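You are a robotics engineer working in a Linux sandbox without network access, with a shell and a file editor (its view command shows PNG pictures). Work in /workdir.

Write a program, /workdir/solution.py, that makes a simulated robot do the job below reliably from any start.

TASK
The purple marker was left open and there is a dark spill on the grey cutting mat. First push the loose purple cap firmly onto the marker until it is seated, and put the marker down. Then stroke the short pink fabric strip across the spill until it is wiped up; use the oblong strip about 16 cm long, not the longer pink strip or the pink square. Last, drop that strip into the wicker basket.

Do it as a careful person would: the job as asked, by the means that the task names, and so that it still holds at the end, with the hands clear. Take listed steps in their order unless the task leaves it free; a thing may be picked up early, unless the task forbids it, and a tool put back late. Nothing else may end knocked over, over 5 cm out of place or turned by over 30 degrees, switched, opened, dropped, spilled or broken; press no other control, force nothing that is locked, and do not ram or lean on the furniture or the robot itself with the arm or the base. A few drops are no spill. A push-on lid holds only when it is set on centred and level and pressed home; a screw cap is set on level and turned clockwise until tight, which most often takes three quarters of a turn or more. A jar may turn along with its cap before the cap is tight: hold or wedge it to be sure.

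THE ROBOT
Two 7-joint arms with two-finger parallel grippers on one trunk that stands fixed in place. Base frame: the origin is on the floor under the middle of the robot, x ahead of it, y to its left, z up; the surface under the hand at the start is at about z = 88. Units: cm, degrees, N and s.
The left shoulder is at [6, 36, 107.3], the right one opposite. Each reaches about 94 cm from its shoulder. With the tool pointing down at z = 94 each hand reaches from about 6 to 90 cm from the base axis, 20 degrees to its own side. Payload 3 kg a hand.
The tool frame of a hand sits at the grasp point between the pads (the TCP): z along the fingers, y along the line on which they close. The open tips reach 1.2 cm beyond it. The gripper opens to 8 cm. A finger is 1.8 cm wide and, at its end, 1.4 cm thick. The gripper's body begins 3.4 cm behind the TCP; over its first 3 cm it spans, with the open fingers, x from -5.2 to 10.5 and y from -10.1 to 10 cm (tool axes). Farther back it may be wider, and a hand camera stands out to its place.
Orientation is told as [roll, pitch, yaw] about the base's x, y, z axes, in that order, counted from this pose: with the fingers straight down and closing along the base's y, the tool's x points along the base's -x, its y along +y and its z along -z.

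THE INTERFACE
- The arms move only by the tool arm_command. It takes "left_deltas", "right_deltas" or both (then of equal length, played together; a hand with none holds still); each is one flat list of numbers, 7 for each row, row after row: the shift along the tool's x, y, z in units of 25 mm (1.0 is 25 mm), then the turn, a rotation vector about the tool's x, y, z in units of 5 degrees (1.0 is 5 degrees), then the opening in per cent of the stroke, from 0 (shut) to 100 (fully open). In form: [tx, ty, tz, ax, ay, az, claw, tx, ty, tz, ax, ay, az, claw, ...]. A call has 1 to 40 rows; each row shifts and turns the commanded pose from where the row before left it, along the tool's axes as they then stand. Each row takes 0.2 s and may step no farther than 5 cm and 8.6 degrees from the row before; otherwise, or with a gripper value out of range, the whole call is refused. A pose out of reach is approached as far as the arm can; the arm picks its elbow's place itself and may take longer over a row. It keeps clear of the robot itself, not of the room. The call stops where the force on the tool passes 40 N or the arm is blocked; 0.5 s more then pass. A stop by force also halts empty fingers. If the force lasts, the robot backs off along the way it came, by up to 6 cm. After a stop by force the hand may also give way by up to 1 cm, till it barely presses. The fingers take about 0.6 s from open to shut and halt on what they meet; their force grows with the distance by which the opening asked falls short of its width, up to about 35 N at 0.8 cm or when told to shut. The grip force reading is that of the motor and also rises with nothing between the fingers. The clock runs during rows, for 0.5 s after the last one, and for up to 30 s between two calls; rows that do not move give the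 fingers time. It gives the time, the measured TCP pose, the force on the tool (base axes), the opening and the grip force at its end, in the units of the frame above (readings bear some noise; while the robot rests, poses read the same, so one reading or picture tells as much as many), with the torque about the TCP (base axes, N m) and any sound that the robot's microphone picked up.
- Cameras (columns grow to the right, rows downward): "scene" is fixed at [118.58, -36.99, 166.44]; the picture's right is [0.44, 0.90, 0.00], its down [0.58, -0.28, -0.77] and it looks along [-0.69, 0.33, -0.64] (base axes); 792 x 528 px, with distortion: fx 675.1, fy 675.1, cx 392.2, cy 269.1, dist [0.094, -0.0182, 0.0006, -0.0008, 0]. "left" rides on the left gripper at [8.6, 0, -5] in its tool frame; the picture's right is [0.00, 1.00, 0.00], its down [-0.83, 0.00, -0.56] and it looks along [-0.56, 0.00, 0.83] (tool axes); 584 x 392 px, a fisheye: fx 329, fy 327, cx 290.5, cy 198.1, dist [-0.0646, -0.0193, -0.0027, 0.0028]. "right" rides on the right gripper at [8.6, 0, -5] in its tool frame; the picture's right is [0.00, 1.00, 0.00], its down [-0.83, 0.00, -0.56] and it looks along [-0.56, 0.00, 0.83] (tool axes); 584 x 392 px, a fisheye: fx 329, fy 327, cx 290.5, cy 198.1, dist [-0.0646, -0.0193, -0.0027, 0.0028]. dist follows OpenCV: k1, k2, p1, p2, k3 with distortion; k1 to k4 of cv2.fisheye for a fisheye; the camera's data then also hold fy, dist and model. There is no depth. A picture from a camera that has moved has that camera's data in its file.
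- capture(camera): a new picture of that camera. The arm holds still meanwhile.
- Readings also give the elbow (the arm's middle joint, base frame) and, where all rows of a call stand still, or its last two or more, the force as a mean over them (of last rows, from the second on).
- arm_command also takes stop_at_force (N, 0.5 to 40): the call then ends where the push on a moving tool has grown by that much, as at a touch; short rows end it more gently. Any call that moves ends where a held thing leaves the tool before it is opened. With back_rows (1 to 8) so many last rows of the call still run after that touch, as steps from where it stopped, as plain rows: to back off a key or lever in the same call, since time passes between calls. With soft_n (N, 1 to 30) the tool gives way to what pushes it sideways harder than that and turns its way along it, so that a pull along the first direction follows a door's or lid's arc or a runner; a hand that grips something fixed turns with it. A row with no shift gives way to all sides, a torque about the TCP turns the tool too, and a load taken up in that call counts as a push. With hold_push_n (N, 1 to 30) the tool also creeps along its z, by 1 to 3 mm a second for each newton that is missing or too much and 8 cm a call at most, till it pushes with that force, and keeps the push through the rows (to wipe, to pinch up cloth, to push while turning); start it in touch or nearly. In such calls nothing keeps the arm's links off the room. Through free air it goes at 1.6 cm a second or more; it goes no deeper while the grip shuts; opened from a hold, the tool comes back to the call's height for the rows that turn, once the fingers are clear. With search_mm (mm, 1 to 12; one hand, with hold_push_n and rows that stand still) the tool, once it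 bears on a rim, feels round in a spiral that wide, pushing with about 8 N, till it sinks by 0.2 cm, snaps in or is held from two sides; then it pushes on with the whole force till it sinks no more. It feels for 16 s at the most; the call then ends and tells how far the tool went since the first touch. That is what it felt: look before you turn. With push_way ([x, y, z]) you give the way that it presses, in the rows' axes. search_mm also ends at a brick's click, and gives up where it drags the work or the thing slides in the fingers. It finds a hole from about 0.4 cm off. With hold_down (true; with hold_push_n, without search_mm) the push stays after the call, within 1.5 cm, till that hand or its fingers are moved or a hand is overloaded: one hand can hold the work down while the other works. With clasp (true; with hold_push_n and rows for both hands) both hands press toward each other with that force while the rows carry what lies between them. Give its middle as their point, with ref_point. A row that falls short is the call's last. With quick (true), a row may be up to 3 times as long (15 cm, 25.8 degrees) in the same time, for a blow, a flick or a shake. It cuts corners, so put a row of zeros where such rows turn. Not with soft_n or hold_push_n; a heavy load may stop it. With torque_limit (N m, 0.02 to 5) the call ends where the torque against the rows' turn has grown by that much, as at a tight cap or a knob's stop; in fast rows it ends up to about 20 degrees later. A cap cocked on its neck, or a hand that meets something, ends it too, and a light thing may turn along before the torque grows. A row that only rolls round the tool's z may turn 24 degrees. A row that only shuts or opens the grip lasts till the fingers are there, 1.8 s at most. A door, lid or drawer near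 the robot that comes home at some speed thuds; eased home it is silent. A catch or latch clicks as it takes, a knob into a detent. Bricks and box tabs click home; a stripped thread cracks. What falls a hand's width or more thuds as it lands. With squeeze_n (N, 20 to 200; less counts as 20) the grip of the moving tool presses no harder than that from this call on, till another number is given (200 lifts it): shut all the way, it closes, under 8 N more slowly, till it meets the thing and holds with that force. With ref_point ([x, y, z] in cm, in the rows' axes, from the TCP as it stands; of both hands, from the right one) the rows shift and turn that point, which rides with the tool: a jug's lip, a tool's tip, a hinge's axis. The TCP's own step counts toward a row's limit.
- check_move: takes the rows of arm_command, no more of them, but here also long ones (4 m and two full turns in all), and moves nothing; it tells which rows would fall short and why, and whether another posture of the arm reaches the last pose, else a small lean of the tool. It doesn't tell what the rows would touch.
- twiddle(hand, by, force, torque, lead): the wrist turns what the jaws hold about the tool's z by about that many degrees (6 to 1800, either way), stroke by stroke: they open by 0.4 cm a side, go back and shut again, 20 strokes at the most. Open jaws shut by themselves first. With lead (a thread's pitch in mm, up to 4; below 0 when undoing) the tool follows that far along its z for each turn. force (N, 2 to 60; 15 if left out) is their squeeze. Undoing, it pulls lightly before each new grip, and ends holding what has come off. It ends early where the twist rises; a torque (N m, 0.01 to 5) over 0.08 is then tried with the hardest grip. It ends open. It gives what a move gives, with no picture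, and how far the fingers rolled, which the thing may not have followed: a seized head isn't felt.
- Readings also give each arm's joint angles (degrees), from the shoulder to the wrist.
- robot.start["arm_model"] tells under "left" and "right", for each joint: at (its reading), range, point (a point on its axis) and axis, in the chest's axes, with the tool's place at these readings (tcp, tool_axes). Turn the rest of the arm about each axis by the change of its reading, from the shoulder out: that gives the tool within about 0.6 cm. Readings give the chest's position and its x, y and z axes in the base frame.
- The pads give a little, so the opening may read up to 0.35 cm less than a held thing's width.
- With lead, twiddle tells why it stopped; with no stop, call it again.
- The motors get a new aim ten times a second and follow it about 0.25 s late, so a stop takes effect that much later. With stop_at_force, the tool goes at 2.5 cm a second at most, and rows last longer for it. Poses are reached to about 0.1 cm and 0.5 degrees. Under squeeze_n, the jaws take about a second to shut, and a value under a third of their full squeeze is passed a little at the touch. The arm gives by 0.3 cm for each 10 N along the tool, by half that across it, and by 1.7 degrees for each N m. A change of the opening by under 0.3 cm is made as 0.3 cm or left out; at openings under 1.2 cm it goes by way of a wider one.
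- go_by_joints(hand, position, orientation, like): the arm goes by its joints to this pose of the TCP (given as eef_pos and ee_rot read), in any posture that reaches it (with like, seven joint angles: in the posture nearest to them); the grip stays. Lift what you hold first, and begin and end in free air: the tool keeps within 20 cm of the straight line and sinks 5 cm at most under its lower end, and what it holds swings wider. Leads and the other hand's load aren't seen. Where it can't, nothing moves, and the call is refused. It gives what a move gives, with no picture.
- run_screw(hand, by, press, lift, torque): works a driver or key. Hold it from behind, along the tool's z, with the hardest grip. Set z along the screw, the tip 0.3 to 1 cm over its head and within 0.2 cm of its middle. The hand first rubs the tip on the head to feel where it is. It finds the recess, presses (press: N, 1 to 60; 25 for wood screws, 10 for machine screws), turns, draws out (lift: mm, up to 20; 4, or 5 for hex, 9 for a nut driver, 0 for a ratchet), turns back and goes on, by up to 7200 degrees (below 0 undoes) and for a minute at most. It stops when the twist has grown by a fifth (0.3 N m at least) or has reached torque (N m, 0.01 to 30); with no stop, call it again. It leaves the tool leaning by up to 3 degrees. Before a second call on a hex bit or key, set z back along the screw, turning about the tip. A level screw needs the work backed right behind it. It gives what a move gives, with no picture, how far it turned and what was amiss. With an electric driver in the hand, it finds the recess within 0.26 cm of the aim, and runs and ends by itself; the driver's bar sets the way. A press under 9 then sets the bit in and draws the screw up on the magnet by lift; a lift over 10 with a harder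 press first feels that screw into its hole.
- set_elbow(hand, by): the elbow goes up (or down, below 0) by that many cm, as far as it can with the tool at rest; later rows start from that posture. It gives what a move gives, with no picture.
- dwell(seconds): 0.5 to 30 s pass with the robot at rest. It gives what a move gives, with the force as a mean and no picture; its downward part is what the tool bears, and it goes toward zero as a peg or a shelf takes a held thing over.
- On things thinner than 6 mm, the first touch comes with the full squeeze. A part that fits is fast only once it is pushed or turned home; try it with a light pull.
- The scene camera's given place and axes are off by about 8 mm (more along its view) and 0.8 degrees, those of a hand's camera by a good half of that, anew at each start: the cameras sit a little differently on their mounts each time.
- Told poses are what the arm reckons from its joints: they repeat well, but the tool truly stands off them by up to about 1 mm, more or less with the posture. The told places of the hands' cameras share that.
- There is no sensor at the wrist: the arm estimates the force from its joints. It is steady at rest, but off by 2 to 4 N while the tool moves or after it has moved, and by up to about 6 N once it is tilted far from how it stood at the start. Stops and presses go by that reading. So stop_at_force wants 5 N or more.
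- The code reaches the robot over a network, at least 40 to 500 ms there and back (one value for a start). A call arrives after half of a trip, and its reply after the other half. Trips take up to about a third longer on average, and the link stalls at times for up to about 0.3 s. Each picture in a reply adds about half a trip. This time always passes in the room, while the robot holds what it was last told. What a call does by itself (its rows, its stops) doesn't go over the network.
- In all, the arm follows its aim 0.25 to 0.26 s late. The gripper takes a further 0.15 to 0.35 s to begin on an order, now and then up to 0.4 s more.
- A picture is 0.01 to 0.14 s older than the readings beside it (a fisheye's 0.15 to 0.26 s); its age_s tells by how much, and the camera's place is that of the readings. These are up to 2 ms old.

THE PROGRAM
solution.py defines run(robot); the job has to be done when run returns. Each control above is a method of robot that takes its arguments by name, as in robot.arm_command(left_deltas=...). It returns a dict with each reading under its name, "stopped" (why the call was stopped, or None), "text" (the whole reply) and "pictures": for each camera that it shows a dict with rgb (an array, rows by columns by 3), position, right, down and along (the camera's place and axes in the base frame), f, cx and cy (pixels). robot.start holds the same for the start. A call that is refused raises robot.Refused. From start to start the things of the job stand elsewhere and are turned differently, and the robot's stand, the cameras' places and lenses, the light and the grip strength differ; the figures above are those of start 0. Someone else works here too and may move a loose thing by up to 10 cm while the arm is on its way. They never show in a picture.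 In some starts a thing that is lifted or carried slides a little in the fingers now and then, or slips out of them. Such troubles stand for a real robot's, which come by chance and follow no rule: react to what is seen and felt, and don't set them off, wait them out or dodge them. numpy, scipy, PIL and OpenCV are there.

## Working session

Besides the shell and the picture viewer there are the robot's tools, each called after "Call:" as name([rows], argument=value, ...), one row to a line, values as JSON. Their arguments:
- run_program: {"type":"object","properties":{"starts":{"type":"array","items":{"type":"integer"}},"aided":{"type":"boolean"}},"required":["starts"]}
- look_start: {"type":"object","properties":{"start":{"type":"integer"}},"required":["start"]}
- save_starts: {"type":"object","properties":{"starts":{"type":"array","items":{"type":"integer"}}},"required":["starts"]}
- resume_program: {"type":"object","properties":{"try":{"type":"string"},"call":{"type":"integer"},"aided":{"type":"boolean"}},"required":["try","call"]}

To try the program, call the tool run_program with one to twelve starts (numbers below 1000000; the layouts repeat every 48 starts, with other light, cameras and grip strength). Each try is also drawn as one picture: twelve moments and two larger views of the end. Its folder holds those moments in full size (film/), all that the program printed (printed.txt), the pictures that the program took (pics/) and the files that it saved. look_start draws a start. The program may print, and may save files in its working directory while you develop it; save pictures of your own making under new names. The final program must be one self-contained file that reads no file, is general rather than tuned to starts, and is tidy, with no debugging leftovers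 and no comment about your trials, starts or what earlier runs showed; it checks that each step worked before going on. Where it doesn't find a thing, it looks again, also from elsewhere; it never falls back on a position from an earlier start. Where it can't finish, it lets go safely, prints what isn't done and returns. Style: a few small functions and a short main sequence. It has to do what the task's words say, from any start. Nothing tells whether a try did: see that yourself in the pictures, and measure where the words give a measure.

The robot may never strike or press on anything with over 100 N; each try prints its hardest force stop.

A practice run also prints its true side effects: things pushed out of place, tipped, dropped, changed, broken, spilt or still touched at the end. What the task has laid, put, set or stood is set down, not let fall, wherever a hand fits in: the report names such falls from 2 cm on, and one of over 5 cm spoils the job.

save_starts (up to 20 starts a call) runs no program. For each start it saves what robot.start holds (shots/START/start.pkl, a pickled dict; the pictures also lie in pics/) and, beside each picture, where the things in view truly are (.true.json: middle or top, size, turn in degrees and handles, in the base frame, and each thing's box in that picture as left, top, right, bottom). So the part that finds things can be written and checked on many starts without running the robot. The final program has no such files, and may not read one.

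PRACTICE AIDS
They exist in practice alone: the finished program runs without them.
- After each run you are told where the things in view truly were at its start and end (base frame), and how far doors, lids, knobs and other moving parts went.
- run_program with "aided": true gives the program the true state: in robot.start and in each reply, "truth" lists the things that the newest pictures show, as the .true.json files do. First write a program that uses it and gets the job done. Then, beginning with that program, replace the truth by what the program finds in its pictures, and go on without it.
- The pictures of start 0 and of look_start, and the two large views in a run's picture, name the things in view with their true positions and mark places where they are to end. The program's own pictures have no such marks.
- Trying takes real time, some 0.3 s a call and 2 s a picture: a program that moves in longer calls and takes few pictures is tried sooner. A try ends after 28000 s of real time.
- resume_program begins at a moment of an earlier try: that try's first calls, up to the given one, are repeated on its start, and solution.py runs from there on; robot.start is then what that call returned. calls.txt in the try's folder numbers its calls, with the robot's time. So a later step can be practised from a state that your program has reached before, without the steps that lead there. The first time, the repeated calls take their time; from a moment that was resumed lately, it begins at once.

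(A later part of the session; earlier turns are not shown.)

```bash
cd /workdir; cat > summ.py <<'E'
import json,pickle,glob,sys
import numpy as np
for s in range(48):
    try: d=pickle.load(open(f'shots/{s}/start.pkl','rb'))
    except: continue
    T={}
    for c in ['scene','left','right']:
        for t in json.load(open(f'shots/{s}/pics/000_{c}.true.json'))['things']:
            T.setdefault(t['name'],t)
    print(s,'L',d['left_eef_pos'],d['left_ee_rot'],'R',d['right_eef_pos'],d['right_ee_rot'],'chest',d['chest position'], 'scene',d['pictures']['scene']['position'])
    for n,t in T.items():
        if any(k in n for k in ['marker','strip','basket','spill']):
            print('    ',n,t['centre'],t.get('size'),t.get('yaw'),t.get('tilt'),t.get('foot_top_z'),t.get('corners',''))
E
python3 summ.py
python3 -c "
import json,glob,collections
c=collections.Counter()
for f in glob.glob('shots/*/pics/*.true.json'):
    for t in json.load(open(f))['things']: c[t['name']]+=1
print(c)"
```

```text
0 L [50.44, 30.81, 121.58] [0.0, 0.0, 0.0] R [49.85, -14.52, 126.83] [0.0, 0.0, 0.0] chest [-0.0, -0.01, 107.3] scene [118.58 -36.99 166.44]
     purple fabric marker [44.9, 15.4, 88.5] [1.1, 1.1, 12.8] -88.0 90 [87.8, 89.2] 
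     short pink fabric strip [81.8, 19.8, 88.3] None None None None [[85.4, 27.7, 88.3], [79.0, 27.8, 88.3], [78.3, 11.9, 88.3], [84.6, 11.6, 88.3]]
     wicker basket [51.4, -35.5, 93.5] [30.0, 22.0, 11.0] 93.0 0 [88.0, 99.1] 
     purple marker cap [40.1, 25.2, 89.8] [1.2, 1.2, 3.6] -88.0 0 [88.0, 91.6] 
1 L [57.57, 32.58, 121.21] [0.0, 0.1, 0.1] R [56.69, -18.47, 122.4] [0.0, 0.0, -0.1] chest [0.03, -0.0, 107.3] scene [ 21.32 -91.4  165.54]
     purple fabric marker [41.7, 8.2, 88.5] [1.1, 1.1, 12.8] -91.0 90 [87.8, 89.2] 
     short pink fabric strip [78.9, 10.5, 88.3] None None None None [[82.8, 18.2, 88.3], [76.5, 18.7, 88.3], [74.9, 2.8, 88.3], [81.2, 2.2, 88.3]]
     wicker basket [48.7, -43.8, 93.5] [30.0, 22.0, 11.0] -128.0 0 [88.0, 99.1] 
2 L [46.99, 26.25, 127.74] [0.0, 0.0, 0.0] R [45.08, -17.94, 130.2] [0.0, 0.0, 0.0] chest [0.0, -0.02, 107.3] scene [102.03 -65.02 164.76]
     purple fabric marker [42.9, 10.0, 88.5] [1.1, 1.1, 12.8] -83.0 90 [87.8, 89.2] 
     short pink fabric strip [79.4, 17.3, 88.3] None None None None [[82.3, 25.5, 88.3], [75.9, 25.1, 88.3], [76.6, 9.2, 88.3], [82.9, 9.5, 88.3]]
     wicker basket [43.0, -40.4, 93.5] [30.0, 22.0, 11.0] -169.0 0 [88.0, 99.0] 
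     purple marker cap [37.3, 19.4, 89.8] [1.2, 1.2, 3.6] -83.0 0 [88.0, 91.6] 
3 L [47.57, 30.78, 123.73] [0.0, 0.0, -0.1] R [55.71, -5.25, 126.34] [0.0, 0.0, 0.1] chest [-0.01, 0.01, 107.3] scene [116.56  10.55 170.34]
     purple fabric marker [40.7, 17.1, 88.5] [1.1, 1.1, 12.8] -83.0 90 [87.8, 89.2] 
     short pink fabric strip [77.2, 24.5, 88.3] None None None None [[80.1, 32.7, 88.3], [73.7, 32.3, 88.3], [74.4, 16.3, 88.3], [80.7, 16.6, 88.3]]
     wicker basket [52.5, -33.1, 93.5] [30.0, 22.0, 11.0] 173.0 0 [88.0, 99.0] 
     purple marker cap [35.1, 26.5, 89.8] [1.2, 1.2, 3.6] -83.0 0 [88.0, 91.6] 
4 L [58.53, 35.05, 131.0] [0.0, 0.0, -0.1] R [47.89, -7.69, 124.09] [0.0, 0.0, 0.0] chest [0.0, 0.0, 107.31] scene [ 91.46 -28.51 179.89]
     purple fabric marker [39.6, 14.5, 88.5] [1.1, 1.1, 12.8] -83.0 90 [87.8, 89.2] 
     short pink fabric strip [76.1, 21.8, 88.3] None None None None [[79.0, 30.0, 88.3], [72.6, 29.6, 88.3], [73.2, 13.6, 88.3], [79.5, 13.9, 88.3]]
     wicker basket [51.0, -22.9, 93.5] [30.0, 22.0, 11.0] 9.0 0 [88.0, 99.1] 
5 L [53.45, 30.68, 130.05] [0.0, 0.0, 0.0] R [57.42, -11.61, 123.12] [0.0, 0.0, -0.1] chest [0.02, 0.01, 107.29] scene [ 90.05  58.16 150.93]
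     purple fabric marker [38.8, 9.5, 88.5] [1.1, 1.1, 12.8] -85.0 90 [87.8, 89.2] 
     short pink fabric strip [75.5, 16.0, 88.3] None None None None [[78.5, 24.1, 88.3], [72.2, 23.9, 88.3], [72.4, 7.9, 88.3], [78.7, 8.1, 88.3]]
     wicker basket [43.1, -17.6, 93.5] [30.0, 22.0, 11.0] -125.0 0 [88.0, 99.1] 
6 L [49.2, 34.6, 121.04] [0.0, 0.0, 0.0] R [47.57, -9.46, 125.04] [-0.1, 0.0, 0.1] chest [-0.01, 0.0, 107.28] scene [107.46 -15.15 175.15]
     purple fabric marker [43.0, 13.3, 88.5] [1.1, 1.1, 12.8] -84.0 90 [87.8, 89.2] 
     short pink fabric strip [79.6, 20.0, 88.3] None None None None [[82.7, 28.1, 88.3], [76.3, 27.8, 88.3], [76.6, 11.9, 88.3], [82.9, 12.0, 88.3]]
     wicker basket [43.3, -28.2, 93.5] [30.0, 22.0, 11.0] 177.0 0 [88.0, 99.0] 
     purple marker cap [37.6, 22.8, 89.8] [1.2, 1.2, 3.6] -84.0 0 [88.0, 91.6] 
7 L [56.97, 37.36, 126.96] [0.0, 0.0, 0.0] R [56.16, -12.22, 127.05] [0.0, -0.1, 0.0] chest [-0.01, -0.01, 107.3] scene [ 19.99 102.05 173.52]
     purple fabric marker [44.7, 8.4, 88.5] [1.1, 1.1, 12.8] -95.0 90 [87.8, 89.2] 
     short pink fabric strip [82.0, 8.2, 88.3] None None None None [[86.4, 15.7, 88.3], [80.1, 16.6, 88.3], [77.5, 0.8, 88.3], [83.7, -0.2, 88.3]]
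     wicker basket [50.6, -21.2, 93.5] [30.0, 22.0, 11.0] 107.0 0 [88.0, 99.1] 
8 L [49.52, 22.17, 127.53] [0.0, 0.0, 0.0] R [56.57, -15.56, 128.87] [0.0, 0.0, 0.0] chest [-0.01, -0.02, 107.3] scene [ 27.54 -73.73 177.21]
     purple fabric marker [42.7, 8.5, 88.5] [1.1, 1.1, 12.8] -93.0 90 [87.8, 89.2] 
     short pink fabric strip [80.0, 9.3, 88.3] None None None None [[84.3, 16.8, 88.3], [77.9, 17.6, 88.3], [75.7, 1.7, 88.3], [82.0, 0.9, 88.3]]
     wicker basket [41.8, -39.3, 93.5] [30.0, 22.0, 11.0] 175.0 0 [88.0, 99.1] 
     purple marker cap [38.9, 18.7, 89.8] [1.2, 1.2, 3.6] -93.0 0 [88.0, 91.6] 
9 L [59.96, 24.37, 128.12] [0.0, 0.1, 0.0] R [65.56, -20.33, 120.53] [0.0, 0.0, 0.1] chest [0.02, 0.01, 107.3] scene [105.99  -0.49 183.7 ]
     purple fabric marker [40.0, 7.8, 88.5] [1.1, 1.1, 12.8] -85.0 90 [87.8, 89.2] 
     short pink fabric strip [76.7, 14.0, 88.3] None None None None [[79.8, 22.1, 88.3], [73.5, 21.9, 88.3], [73.6, 5.9, 88.3], [79.9, 6.0, 88.3]]
     wicker basket [46.4, -43.5, 93.5] [30.0, 22.0, 11.0] 113.0 0 [88.0, 99.0] 
10 L [54.86, 27.26, 127.76] [0.0, 0.0, 0.1] R [57.8, -14.85, 129.95] [0.0, -0.1, 0.1] chest [-0.0, 0.0, 107.3] scene [ 90.45  28.77 176.72]
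     purple fabric marker [43.2, 6.2, 88.5] [1.1, 1.1, 12.8] -92.0 90 [87.8, 89.2] 
     short pink fabric strip [80.4, 8.0, 88.3] None None None None [[84.4, 15.7, 88.3], [78.1, 16.3, 88.3], [76.3, 0.4, 88.3], [82.6, -0.3, 88.3]]
     wicker basket [40.3, -15.3, 93.5] [30.0, 22.0, 11.0] -19.0 0 [88.0, 99.0] 
     purple marker cap [39.1, 16.3, 89.8] [1.2, 1.2, 3.6] -92.0 0 [88.0, 91.6] 
11 L [49.71, 34.83, 126.8] [0.0, 0.0, -0.1] R [55.7, -5.33, 125.11] [0.0, 0.1, 0.0] chest [0.01, 0.0, 107.29] scene [ 46.6  -69.93 164.31]
     purple fabric marker [41.2, 14.0, 88.5] [1.1, 1.1, 12.8] -87.0 90 [87.8, 89.2] 
     short pink fabric strip [78.1, 19.3, 88.3] None None None None [[81.4, 27.3, 88.3], [75.1, 27.3, 88.3], [74.8, 11.3, 88.3], [81.1, 11.2, 88.3]]
     wicker basket [41.3, -24.8, 93.5] [30.0, 22.0, 11.0] 1.0 0 [88.0, 99.0] 
     purple marker cap [36.2, 23.7, 89.8] [1.2, 1.2, 3.6] -86.0 0 [88.0, 91.6] 
12 L [51.56, 39.4, 126.28] [0.0, 0.0, 0.0] R [52.28, -11.5, 125.82] [0.0, 0.0, 0.1] chest [-0.0, -0.0, 107.28] scene [111.45  -5.17 172.41]
     purple fabric marker [44.2, 18.4, 88.5] [1.1, 1.1, 12.8] -96.0 90 [87.8, 89.2] 
     short pink fabric strip [81.4, 17.3, 88.3] None None None None [[86.1, 24.7, 88.3], [79.8, 25.7, 88.3], [76.8, 10.0, 88.3], [83.0, 8.9, 88.3]]
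     wicker basket [37.0, -16.9, 93.5] [30.0, 22.0, 11.0] -168.0 0 [88.0, 99.0] 
     purple marker cap [40.9, 28.9, 89.8] [1.2, 1.2, 3.6] -96.0 0 [88.0, 91.6] 
13 L [52.82, 30.61, 120.37] [-0.1, 0.0, -0.1] R [63.89, -25.98, 123.44] [0.0, 0.0, 0.1] chest [0.01, -0.01, 107.31] scene [108.45   6.83 166.39]
     purple fabric marker [40.5, 5.6, 88.5] [1.1, 1.1, 12.8] -88.0 90 [87.8, 89.2] 
     short pink fabric strip [77.5, 9.8, 88.3] None None None None [[81.1, 17.7, 88.3], [74.7, 17.9, 88.3], [74.0, 1.9, 88.3], [80.3, 1.6, 88.3]]
     wicker basket [36.1, -19.6, 93.5] [30.0, 22.0, 11.0] -65.0 0 [88.0, 99.0] 
14 L [55.32, 38.49, 124.97] [0.0, 0.0, 0.1] R [47.18, -11.2, 127.98] [0.0, 0.0, 0.0] chest [-0.0, -0.01, 107.31] scene [ 66.09 -67.02 165.2 ]
     purple fabric marker [40.0, 15.0, 88.5] [1.1, 1.1, 12.8] -83.0 90 [87.8, 89.2] 
     short pink fabric strip [76.5, 22.3, 88.3] None None None None [[79.4, 30.5, 88.3], [73.1, 30.1, 88.3], [73.7, 14.1, 88.3], [80.0, 14.4, 88.3]]
     wicker basket [47.7, -26.3, 93.5] [30.0, 22.0, 11.0] 0.0 0 [88.0, 99.1] 
     purple marker cap [34.4, 24.4, 89.8] [1.2, 1.2, 3.6] -83.0 0 [88.0, 91.6] 
15 L [53.64, 33.17, 120.32] [0.0, 0.0, -0.1] R [51.62, -8.35, 120.5] [0.0, 0.0, -0.1] chest [0.01, 0.0, 107.29] scene [ 90.86 -30.87 180.4 ]
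     purple fabric marker [40.7, 10.2, 88.5] [1.1, 1.1, 12.8] -87.0 90 [87.8, 89.2] 
     short pink fabric strip [77.6, 15.5, 88.3] None None None None [[80.9, 23.5, 88.3], [74.6, 23.5, 88.3], [74.3, 7.5, 88.3], [80.6, 7.5, 88.3]]
     wicker basket [40.7, -24.2, 93.5] [30.0, 22.0, 11.0] -68.0 0 [88.0, 99.0] 
     purple marker cap [35.7, 20.0, 89.8] [1.2, 1.2, 3.6] -86.0 0 [88.0, 91.6] 
16 L [61.85, 22.93, 122.27] [0.0, 0.0, 0.0] R [51.01, -32.12, 126.66] [0.0, 0.0, 0.0] chest [-0.02, 0.01, 107.29] scene [ 97.83 -92.63 162.28]
     purple fabric marker [45.0, 1.8, 88.5] [1.1, 1.1, 12.8] -89.0 90 [87.8, 89.2] 
     short pink fabric strip [82.0, 5.5, 88.3] None None None None [[85.7, 13.4, 88.3], [79.4, 13.6, 88.3], [78.4, -2.3, 88.3], [84.7, -2.7, 88.3]]
     wicker basket [48.4, -55.4, 93.5] [30.0, 22.0, 11.0] 68.0 0 [88.0, 99.0] 
     purple marker cap [40.4, 11.8, 89.8] [1.2, 1.2, 3.6] -89.0 0 [88.0, 91.6] 
17 L [45.87, 37.92, 129.93] [0.0, 0.0, 0.0] R [51.68, -7.04, 122.66] [0.0, 0.0, 0.0] chest [-0.01, 0.01, 107.29] scene [102.52 -20.23 171.92]
     purple fabric marker [39.6, 13.7, 88.5] [1.1, 1.1, 12.8] -88.0 90 [87.8, 89.2] 
     short pink fabric strip [76.6, 17.8, 88.3] None None None None [[80.2, 25.7, 88.3], [73.8, 25.9, 88.3], [73.1, 10.0, 88.3], [79.4, 9.7, 88.3]]
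     wicker basket [31.6, -17.7, 93.5] [30.0, 22.0, 11.0] 81.0 0 [88.0, 99.0] 
18 L [48.13, 25.69, 122.96] [0.0, 0.1, 0.0] R [56.8, -24.41, 123.23] [0.0, -0.1, 0.0] chest [0.0, -0.0, 107.28] scene [108.42  -5.46 172.69]
     purple fabric marker [42.1, 6.0, 88.5] [1.1, 1.1, 12.8] -84.0 90 [87.8, 89.2] 
     short pink fabric strip [78.8, 12.6, 88.3] None None None None [[81.9, 20.7, 88.3], [75.5, 20.5, 88.3], [75.8, 4.5, 88.3], [82.1, 4.6, 88.3]]
     wicker basket [53.6, -25.0, 93.5] [30.0, 22.0, 11.0] 92.0 0 [88.0, 99.1] 
19 L [53.81, 29.57, 121.1] [0.0, 0.0, 0.0] R [52.43, -14.19, 128.88] [0.0, 0.0, -0.1] chest [-0.01, 0.01, 107.28] scene [106.14 -59.57 160.65]
     purple fabric marker [39.4, 9.7, 88.5] [1.1, 1.1, 12.8] -86.0 90 [87.8, 89.2] 
     short pink fabric strip [76.2, 15.0, 88.3] None None None None [[79.5, 23.1, 88.3], [73.2, 23.0, 88.3], [72.9, 7.0, 88.3], [79.2, 7.0, 88.3]]
     wicker basket [41.2, -37.4, 93.5] [30.0, 22.0, 11.0] -109.0 0 [88.0, 99.0] 
     purple marker cap [34.3, 19.4, 89.8] [1.2, 1.2, 3.6] -86.0 0 [88.0, 91.6] 
20 L [48.3, 4.52, 131.1] [0.0, 0.0, 0.0] R [43.69, -42.04, 125.01] [0.0, 0.0, 0.0] chest [-0.0, -0.01, 107.29] scene [ 85.59  37.78 158.82]
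     purple fabric marker [41.5, -12.4, 88.5] [1.1, 1.1, 12.8] -94.0 90 [87.8, 89.2] 
     short pink fabric strip [78.8, -12.3, 88.3] None None None None [[83.2, -4.8, 88.3], [76.9, -4.0, 88.3], [74.4, -19.7, 88.3], [80.6, -20.7, 88.3]]
     wicker basket [34.4, -64.0, 93.5] [30.0, 22.0, 11.0] 80.0 0 [88.0, 99.0] 
     purple marker cap [37.9, -2.1, 89.8] [1.2, 1.2, 3.6] -94.0 0 [88.0, 91.6] 
21 L [46.05, 39.21, 125.53] [0.0, 0.0, 0.0] R [56.62, -15.91, 126.49] [0.0, 0.0, 0.1] chest [-0.0, -0.01, 107.3] scene [1.8000e-01 3.2050e+01 1.8001e+02]
     purple fabric marker [37.3, 10.7, 88.5] [1.1, 1.1, 12.8] -88.0 90 [87.8, 89.2] 
     short pink fabric strip [74.4, 14.8, 88.3] None None None None [[77.9, 22.7, 88.3], [71.6, 22.9, 88.3], [70.8, 6.9, 88.3], [77.1, 6.6, 88.3]]
     wicker basket [34.0, -14.4, 93.5] [30.0, 22.0, 11.0] 132.0 0 [88.0, 99.0] 
22 L [54.0, 44.22, 127.25] [0.0, 0.0, 0.0] R [53.49, -11.3, 127.16] [0.0, 0.0, 0.0] chest [0.01, 0.01, 107.3] scene [105.9   20.81 181.29]
     purple fabric marker [40.3, 18.7, 88.5] [1.1, 1.1, 12.8] -87.0 90 [87.8, 89.2] 
     short pink fabric strip [77.2, 23.8, 88.3] None None None None [[80.5, 31.8, 88.3], [74.2, 31.8, 88.3], [73.8, 15.9, 88.3], [80.1, 15.8, 88.3]]
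     wicker basket [43.0, -39.0, 93.5] [30.0, 22.0, 11.0] -13.0 0 [88.0, 99.0] 
23 L [52.66, 29.31, 127.48] [0.0, 0.0, 0.0] R [53.74, -11.61, 128.27] [0.0, -0.1, 0.0] chest [0.01, 0.02, 107.3] scene [ 46.6  -71.72 164.51]
     purple fabric marker [41.1, 10.1, 88.5] [1.1, 1.1, 12.8] -89.0 90 [87.8, 89.2] 
     short pink fabric strip [78.2, 13.6, 88.3] None None None None [[81.9, 21.4, 88.3], [75.5, 21.7, 88.3], [74.5, 5.8, 88.3], [80.8, 5.4, 88.3]]
     wicker basket [38.4, -18.1, 93.5] [30.0, 22.0, 11.0] -59.0 0 [88.0, 99.0] 
     purple marker cap [36.5, 20.1, 89.8] [1.2, 1.2, 3.6] -89.0 0 [88.0, 91.6] 
24 L [53.42, 28.93, 124.02] [-0.1, 0.1, 0.0] R [56.53, -16.65, 130.54] [0.0, 0.0, 0.1] chest [0.01, -0.01, 107.32] scene [ 38.96 -78.76 173.28]
     purple fabric marker [39.9, 9.9, 88.5] [1.1, 1.1, 12.8] -86.0 90 [87.8, 89.2] 
     short pink fabric strip [76.7, 15.6, 88.3] None None None None [[80.0, 23.7, 88.3], [73.6, 23.6, 88.3], [73.5, 7.6, 88.3], [79.8, 7.6, 88.3]]
     wicker basket [41.4, -35.3, 93.5] [30.0, 22.0, 11.0] 52.0 0 [88.0, 99.0] 
     purple marker cap [34.8, 19.6, 89.8] [1.2, 1.2, 3.6] -86.0 0 [88.0, 91.6] 
25 L [60.33, 32.33, 128.43] [0.0, 0.0, 0.0] R [55.17, -21.1, 121.34] [0.0, 0.0, 0.0] chest [0.01, -0.01, 107.31] scene [100.74 -32.42 180.69]
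     purple fabric marker [38.2, 10.2, 88.5] [1.1, 1.1, 12.8] -89.0 90 [87.8, 89.2] 
     short pink fabric strip [75.3, 13.7, 88.3] None None None None [[79.0, 21.5, 88.3], [72.7, 21.8, 88.3], [71.6, 5.8, 88.3], [77.9, 5.5, 88.3]]
     wicker basket [32.6, -37.5, 93.5] [30.0, 22.0, 11.0] 100.0 0 [88.0, 99.0] 
26 L [48.42, 35.45, 125.09] [0.0, 0.0, 0.0] R [47.74, -8.67, 130.02] [0.0, 0.1, 0.0] chest [-0.01, 0.0, 107.3] scene [111.57 -11.02 166.06]
     purple fabric marker [41.8, 14.4, 88.5] [1.1, 1.1, 12.8] -94.0 90 [87.8, 89.2] 
     short pink fabric strip [79.0, 14.6, 88.3] None None None None [[83.4, 22.1, 88.3], [77.1, 23.0, 88.3], [74.7, 7.2, 88.3], [80.9, 6.3, 88.3]]
     wicker basket [40.5, -21.1, 93.5] [30.0, 22.0, 11.0] 96.0 0 [88.0, 99.1] 
     purple marker cap [38.1, 24.7, 89.8] [1.2, 1.2, 3.6] -94.0 0 [88.0, 91.6] 
27 L [47.64, 19.67, 122.73] [0.1, -0.1, 0.0] R [48.25, -22.39, 121.82] [0.0, 0.0, 0.0] chest [0.01, -0.01, 107.29] scene [106.54 -44.26 161.61]
     purple fabric marker [41.3, 1.0, 88.5] [1.1, 1.1, 12.8] -95.0 90 [87.8, 89.2] 
     short pink fabric strip [78.5, 0.9, 88.3] None None None None [[83.0, 8.3, 88.3], [76.7, 9.2, 88.3], [74.1, -6.5, 88.3], [80.3, -7.5, 88.3]]
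     wicker basket [34.6, -27.6, 93.5] [30.0, 22.0, 11.0] -31.0 0 [88.0, 99.0] 
     purple marker cap [37.7, 11.4, 89.8] [1.2, 1.2, 3.6] -95.0 0 [88.0, 91.6] 
28 L [48.74, 27.04, 122.62] [0.0, 0.0, -0.1] R [53.47, -19.82, 130.21] [0.0, 0.0, -0.1] chest [0.01, 0.01, 107.29] scene [107.5  -62.94 164.36]
     purple fabric marker [41.4, 8.7, 88.5] [1.1, 1.1, 12.8] -88.0 90 [87.8, 89.2] 
     short pink fabric strip [78.3, 13.2, 88.3] None None None None [[81.9, 21.2, 88.3], [75.5, 21.3, 88.3], [74.9, 5.3, 88.3], [81.2, 5.1, 88.3]]
     wicker basket [48.1, -43.2, 93.5] [30.0, 22.0, 11.0] -79.0 0 [88.0, 99.1] 
     purple marker cap [36.5, 18.6, 89.8] [1.2, 1.2, 3.6] -88.0 0 [88.0, 91.6] 
29 L [43.13, 32.66, 124.33] [0.0, 0.0, 0.0] R [51.13, -10.43, 120.59] [0.0, 0.0, 0.0] chest [-0.01, 0.0, 107.31] scene [ 97.53 -47.25 209.66]
     purple fabric marker [38.2, 16.6, 88.5] [1.1, 1.1, 12.8] -90.0 90 [87.8, 89.2] 
     short pink fabric strip [75.3, 19.4, 88.3] None None None None [[79.2, 27.2, 88.3], [72.8, 27.6, 88.3], [71.5, 11.7, 88.3], [77.8, 11.2, 88.3]]
     wicker basket [35.8, -14.4, 93.5] [30.0, 22.0, 11.0] -50.0 0 [88.0, 99.0] 
     purple marker cap [33.8, 26.6, 89.8] [1.2, 1.2, 3.6] -90.0 0 [88.0, 91.6] 
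30 L [54.57, 30.63, 125.29] [0.0, 0.0, 0.0] R [59.3, -13.92, 124.12] [-0.1, 0.1, -0.2] chest [-0.01, -0.01, 107.3] scene [  31.05 -120.71  170.51]
     purple fabric marker [41.6, 12.4, 88.5] [1.1, 1.1, 12.8] -86.0 90 [87.8, 89.2] 
     short pink fabric strip [78.4, 18.3, 88.3] None None None None [[81.6, 26.3, 88.3], [75.2, 26.2, 88.3], [75.2, 10.2, 88.3], [81.5, 10.3, 88.3]]
     wicker basket [53.5, -37.4, 93.5] [30.0, 22.0, 11.0] -3.0 0 [88.0, 99.0] 
31 L [49.03, 18.22, 125.32] [0.0, 0.1, 0.0] R [47.63, -25.3, 124.85] [0.0, 0.0, 0.0] chest [0.01, -0.0, 107.3] scene [107.37 -52.96 176.86]
     purple fabric marker [44.7, 6.1, 88.5] [1.1, 1.1, 12.8] -93.0 90 [87.8, 89.2] 
     short pink fabric strip [81.9, 7.3, 88.3] None None None None [[86.1, 14.9, 88.3], [79.8, 15.6, 88.3], [77.7, -0.3, 88.3], [84.0, -1.0, 88.3]]
     wicker basket [50.3, -46.2, 93.5] [30.0, 22.0, 11.0] 16.0 0 [88.0, 99.1] 
     purple marker cap [40.7, 16.3, 89.8] [1.2, 1.2, 3.6] -93.0 0 [88.0, 91.6] 
32 L [55.69, 26.95, 121.67] [0.0, 0.0, 0.0] R [59.6, -21.77, 124.18] [0.0, -0.1, 0.0] chest [0.0, -0.0, 107.31] scene [107.71  20.08 166.02]
     purple fabric marker [43.0, 5.4, 88.5] [1.1, 1.1, 12.8] -89.0 90 [87.8, 89.2] 
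     short pink fabric strip [80.1, 8.9, 88.3] None None None None [[83.8, 16.7, 88.3], [77.5, 17.0, 88.3], [76.4, 1.1, 88.3], [82.7, 0.7, 88.3]]
     wicker basket [35.3, -20.5, 93.5] [30.0, 22.0, 11.0] -112.0 0 [88.0, 99.0] 
33 L [49.33, 37.25, 126.65] [0.0, 0.0, -0.1] R [47.87, -8.26, 129.06] [0.1, 0.0, -0.2] chest [0.0, 0.0, 107.29] scene [112.91 -22.39 165.98]
     purple fabric marker [40.4, 15.1, 88.5] [1.1, 1.1, 12.8] -86.0 90 [87.8, 89.2] 
     short pink fabric strip [77.2, 20.9, 88.3] None None None None [[80.4, 28.9, 88.3], [74.0, 28.8, 88.3], [74.0, 12.8, 88.3], [80.3, 12.9, 88.3]]
     wicker basket [46.8, -29.1, 93.5] [30.0, 22.0, 11.0] 20.0 0 [88.0, 99.1] 
     purple marker cap [35.2, 24.8, 89.8] [1.2, 1.2, 3.6] -86.0 0 [88.0, 91.6] 
34 L [55.66, 38.12, 126.26] [0.0, 0.0, 0.0] R [49.48, -17.26, 125.07] [0.0, 0.0, 0.0] chest [0.0, -0.01, 107.29] scene [112.97  24.76 161.25]
     purple fabric marker [40.7, 8.5, 88.5] [1.1, 1.1, 12.8] -95.0 90 [87.8, 89.2] 
     short pink fabric strip [77.9, 8.4, 88.3] None None None None [[82.4, 15.8, 88.3], [76.1, 16.7, 88.3], [73.5, 0.9, 88.3], [79.7, 0.0, 88.3]]
     wicker basket [32.8, -21.2, 93.5] [30.0, 22.0, 11.0] 77.0 0 [88.0, 99.0] 
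35 L [46.21, 14.82, 130.16] [-0.5, 0.1, 0.1] R [45.95, -15.65, 130.08] [0.0, 0.0, 0.0] chest [-0.02, -0.01, 107.31] scene [100.97 -54.37 185.04]
     purple fabric marker [38.8, 8.2, 88.5] [1.1, 1.1, 12.8] -91.0 90 [87.8, 89.2] 
     short pink fabric strip [76.0, 10.3, 88.3] None None None None [[80.0, 18.0, 88.3], [73.6, 18.5, 88.3], [72.0, 2.6, 88.3], [78.3, 2.0, 88.3]]
     wicker basket [38.4, -51.2, 93.5] [30.0, 22.0, 11.0] 109.0 0 [88.0, 99.0] 
     purple marker cap [34.6, 18.3, 89.8] [1.2, 1.2, 3.6] -91.0 0 [88.0, 91.6] 
Counter({'bobbin': 180, 'purple fabric marker': 108, 'short pink fabric strip': 108, 'wicker basket': 108, 'start and stop key': 108, 'backstitch key': 108, 'thread tension dial': 105, 'blue star square': 102, 'bobbin cover': 96, 'thread take-up lever': 93, 'presser bar': 90, 'needle bar': 87, 'pink flower square': 87, 'purple marker cap': 66, 'sewing speed slider': 63, 'red dotted scrap': 57, 'presser foot': 42, 'green dotted scrap': 27, 'thread spool': 6, 'empty bobbin': 3, 'feed dogs': 3})
```

```bash
cd /workdir; cat > mont.py <<'E'
import sys,cv2,numpy as np
def mont(files,out,cols=3,scale=1.0,labels=None):
    ims=[]
    for i,f in enumerate(files):
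        im=cv2.imread(f) if isinstance(f,str) else f
        if scale!=1: im=cv2.resize(im,None,fx=scale,fy=scale,interpolation=cv2.INTER_AREA if scale<1 else cv2.INTER_CUBIC)
        im=im.copy()
        lab=labels[i] if labels else (f[-30:] if isinstance(f,str) else '')
        cv2.putText(im,str(lab),(4,14),0,0.5,(0,255,255),1)
        ims.append(im)
    h=max(i.shape[0] for i in ims);w=max(i.shape[1] for i in ims)
    rows=(len(ims)+cols-1)//cols
    M=np.zeros((rows*h,cols*w,3),np.uint8)
    for k,im in enumerate(ims):
        M[k//cols*h:k//cols*h+im.shape[0],k%cols*w:k%cols*w+im.shape[1]]=im
    cv2.imwrite(out,M)
if __name__=='__main__':
    mont(sys.argv[4:],sys.argv[1],int(sys.argv[2]),float(sys.argv[3]))
E
mkdir -p v; python3 mont.py v/a.png 3 0.8 shots/{1,2,3,4,5,6,7,8,9}/pics/000_scene.png
```

```text
(no output)
```

View /workdir/v/a.png

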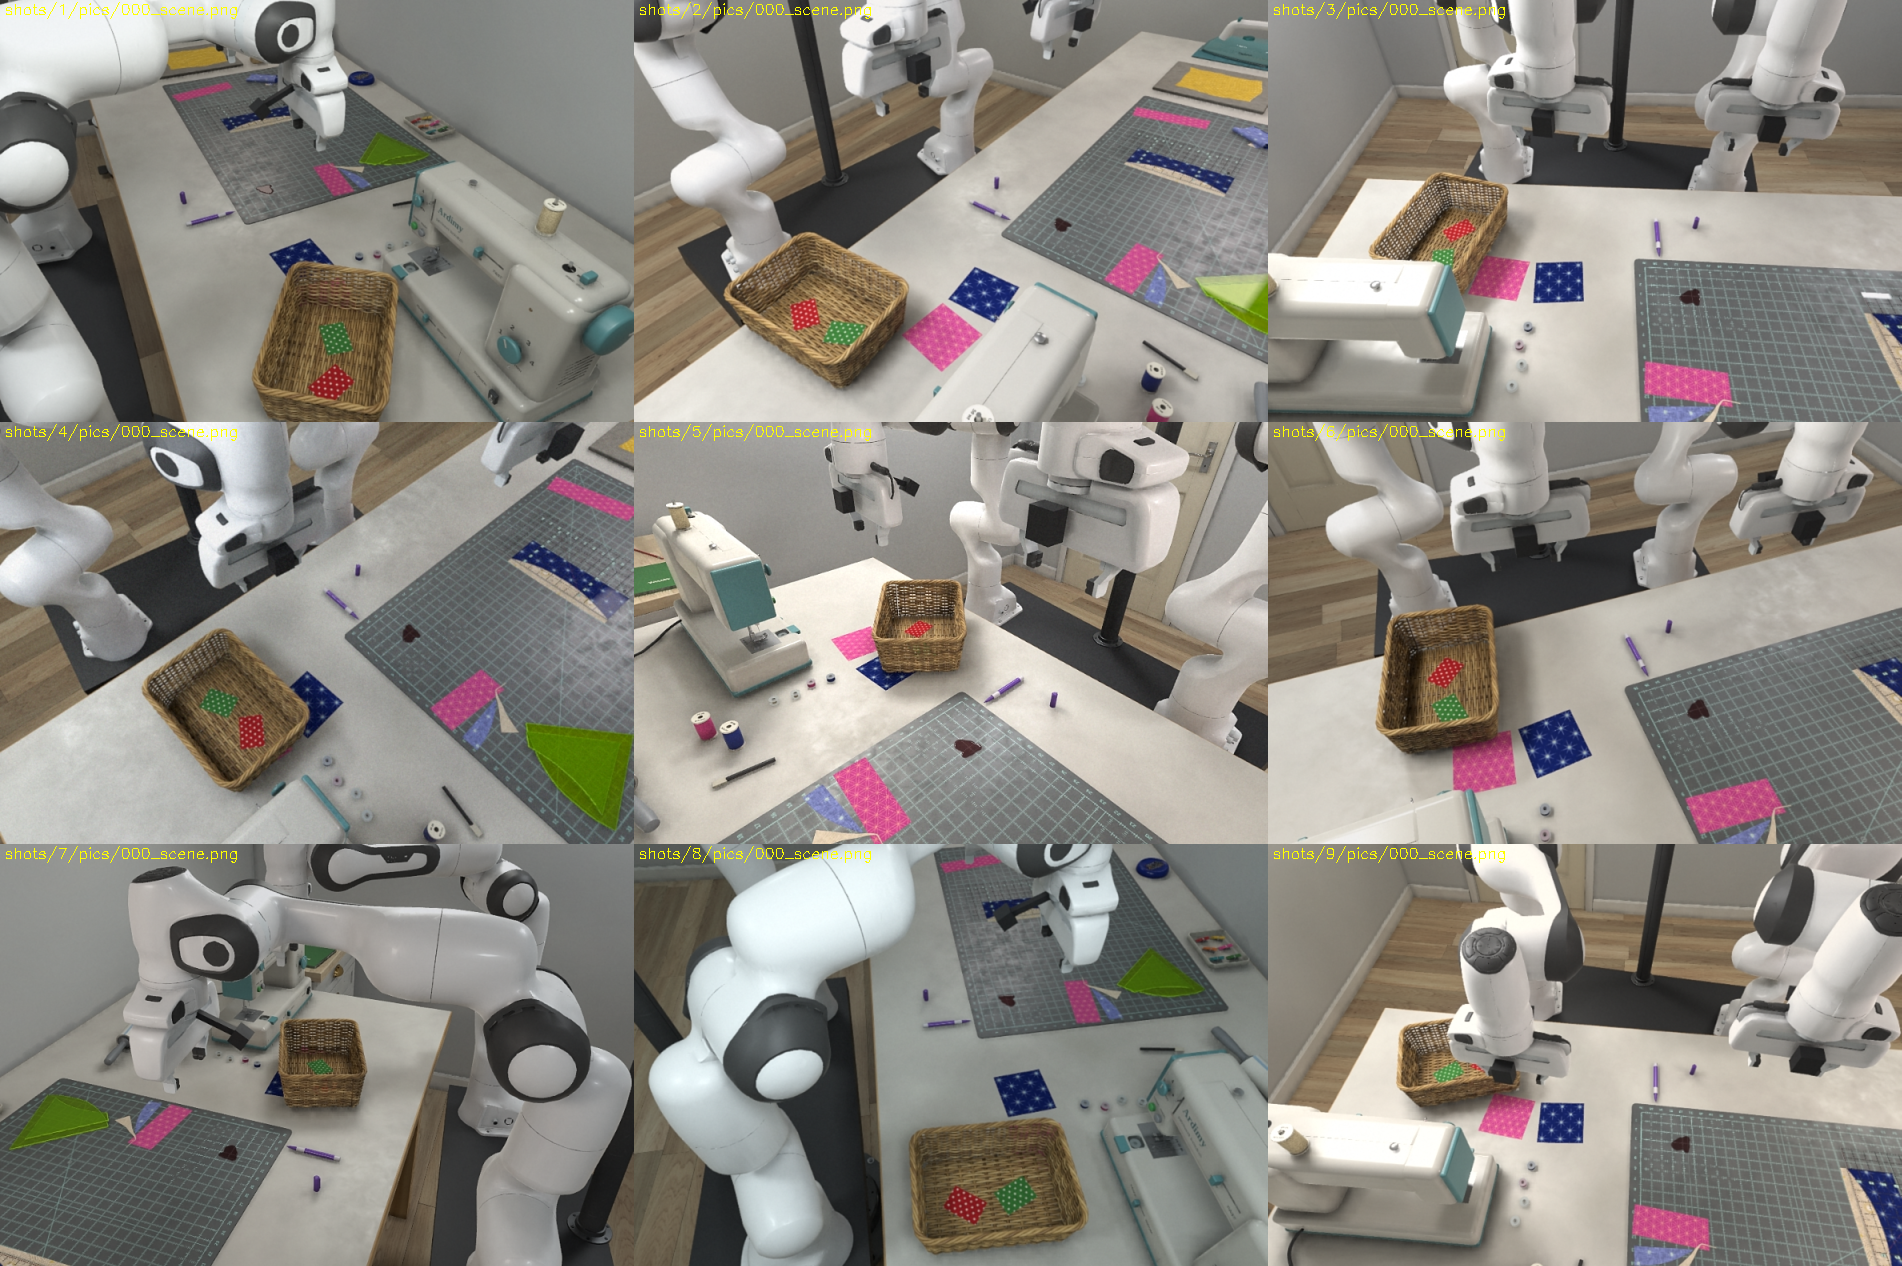

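```bash
cd /workdir; python3 mont.py v/a.png 3 1 shots/{1,2,3,4,5,6}/pics/000_left.png shots/{1,2,3,4,5,6}/pics/000_right.png
python3 - <<'E'
import json,cv2,numpy as np
from mont import mont
ims=[]
for s in range(36):
    for c in ['scene']:
        for t in json.load(open(f'shots/{s}/pics/000_{c}.true.json'))['things']:
            if t['name']=='purple fabric marker' and 'box' in t:
                b=t['box'];im=cv2.imread(f'shots/{s}/pics/000_{c}.png')
                cx,cy=(b[0]+b[2])//2,(b[1]+b[3])//2
                im=cv2.copyMakeBorder(im,100,100,100,100,0)
                ims.append(im[cy+100-55:cy+100+55,cx+100-70:cx+100+70])
mont(ims[:12],'v/b.png',4,3.3)
E
```

```text
(no output)
```

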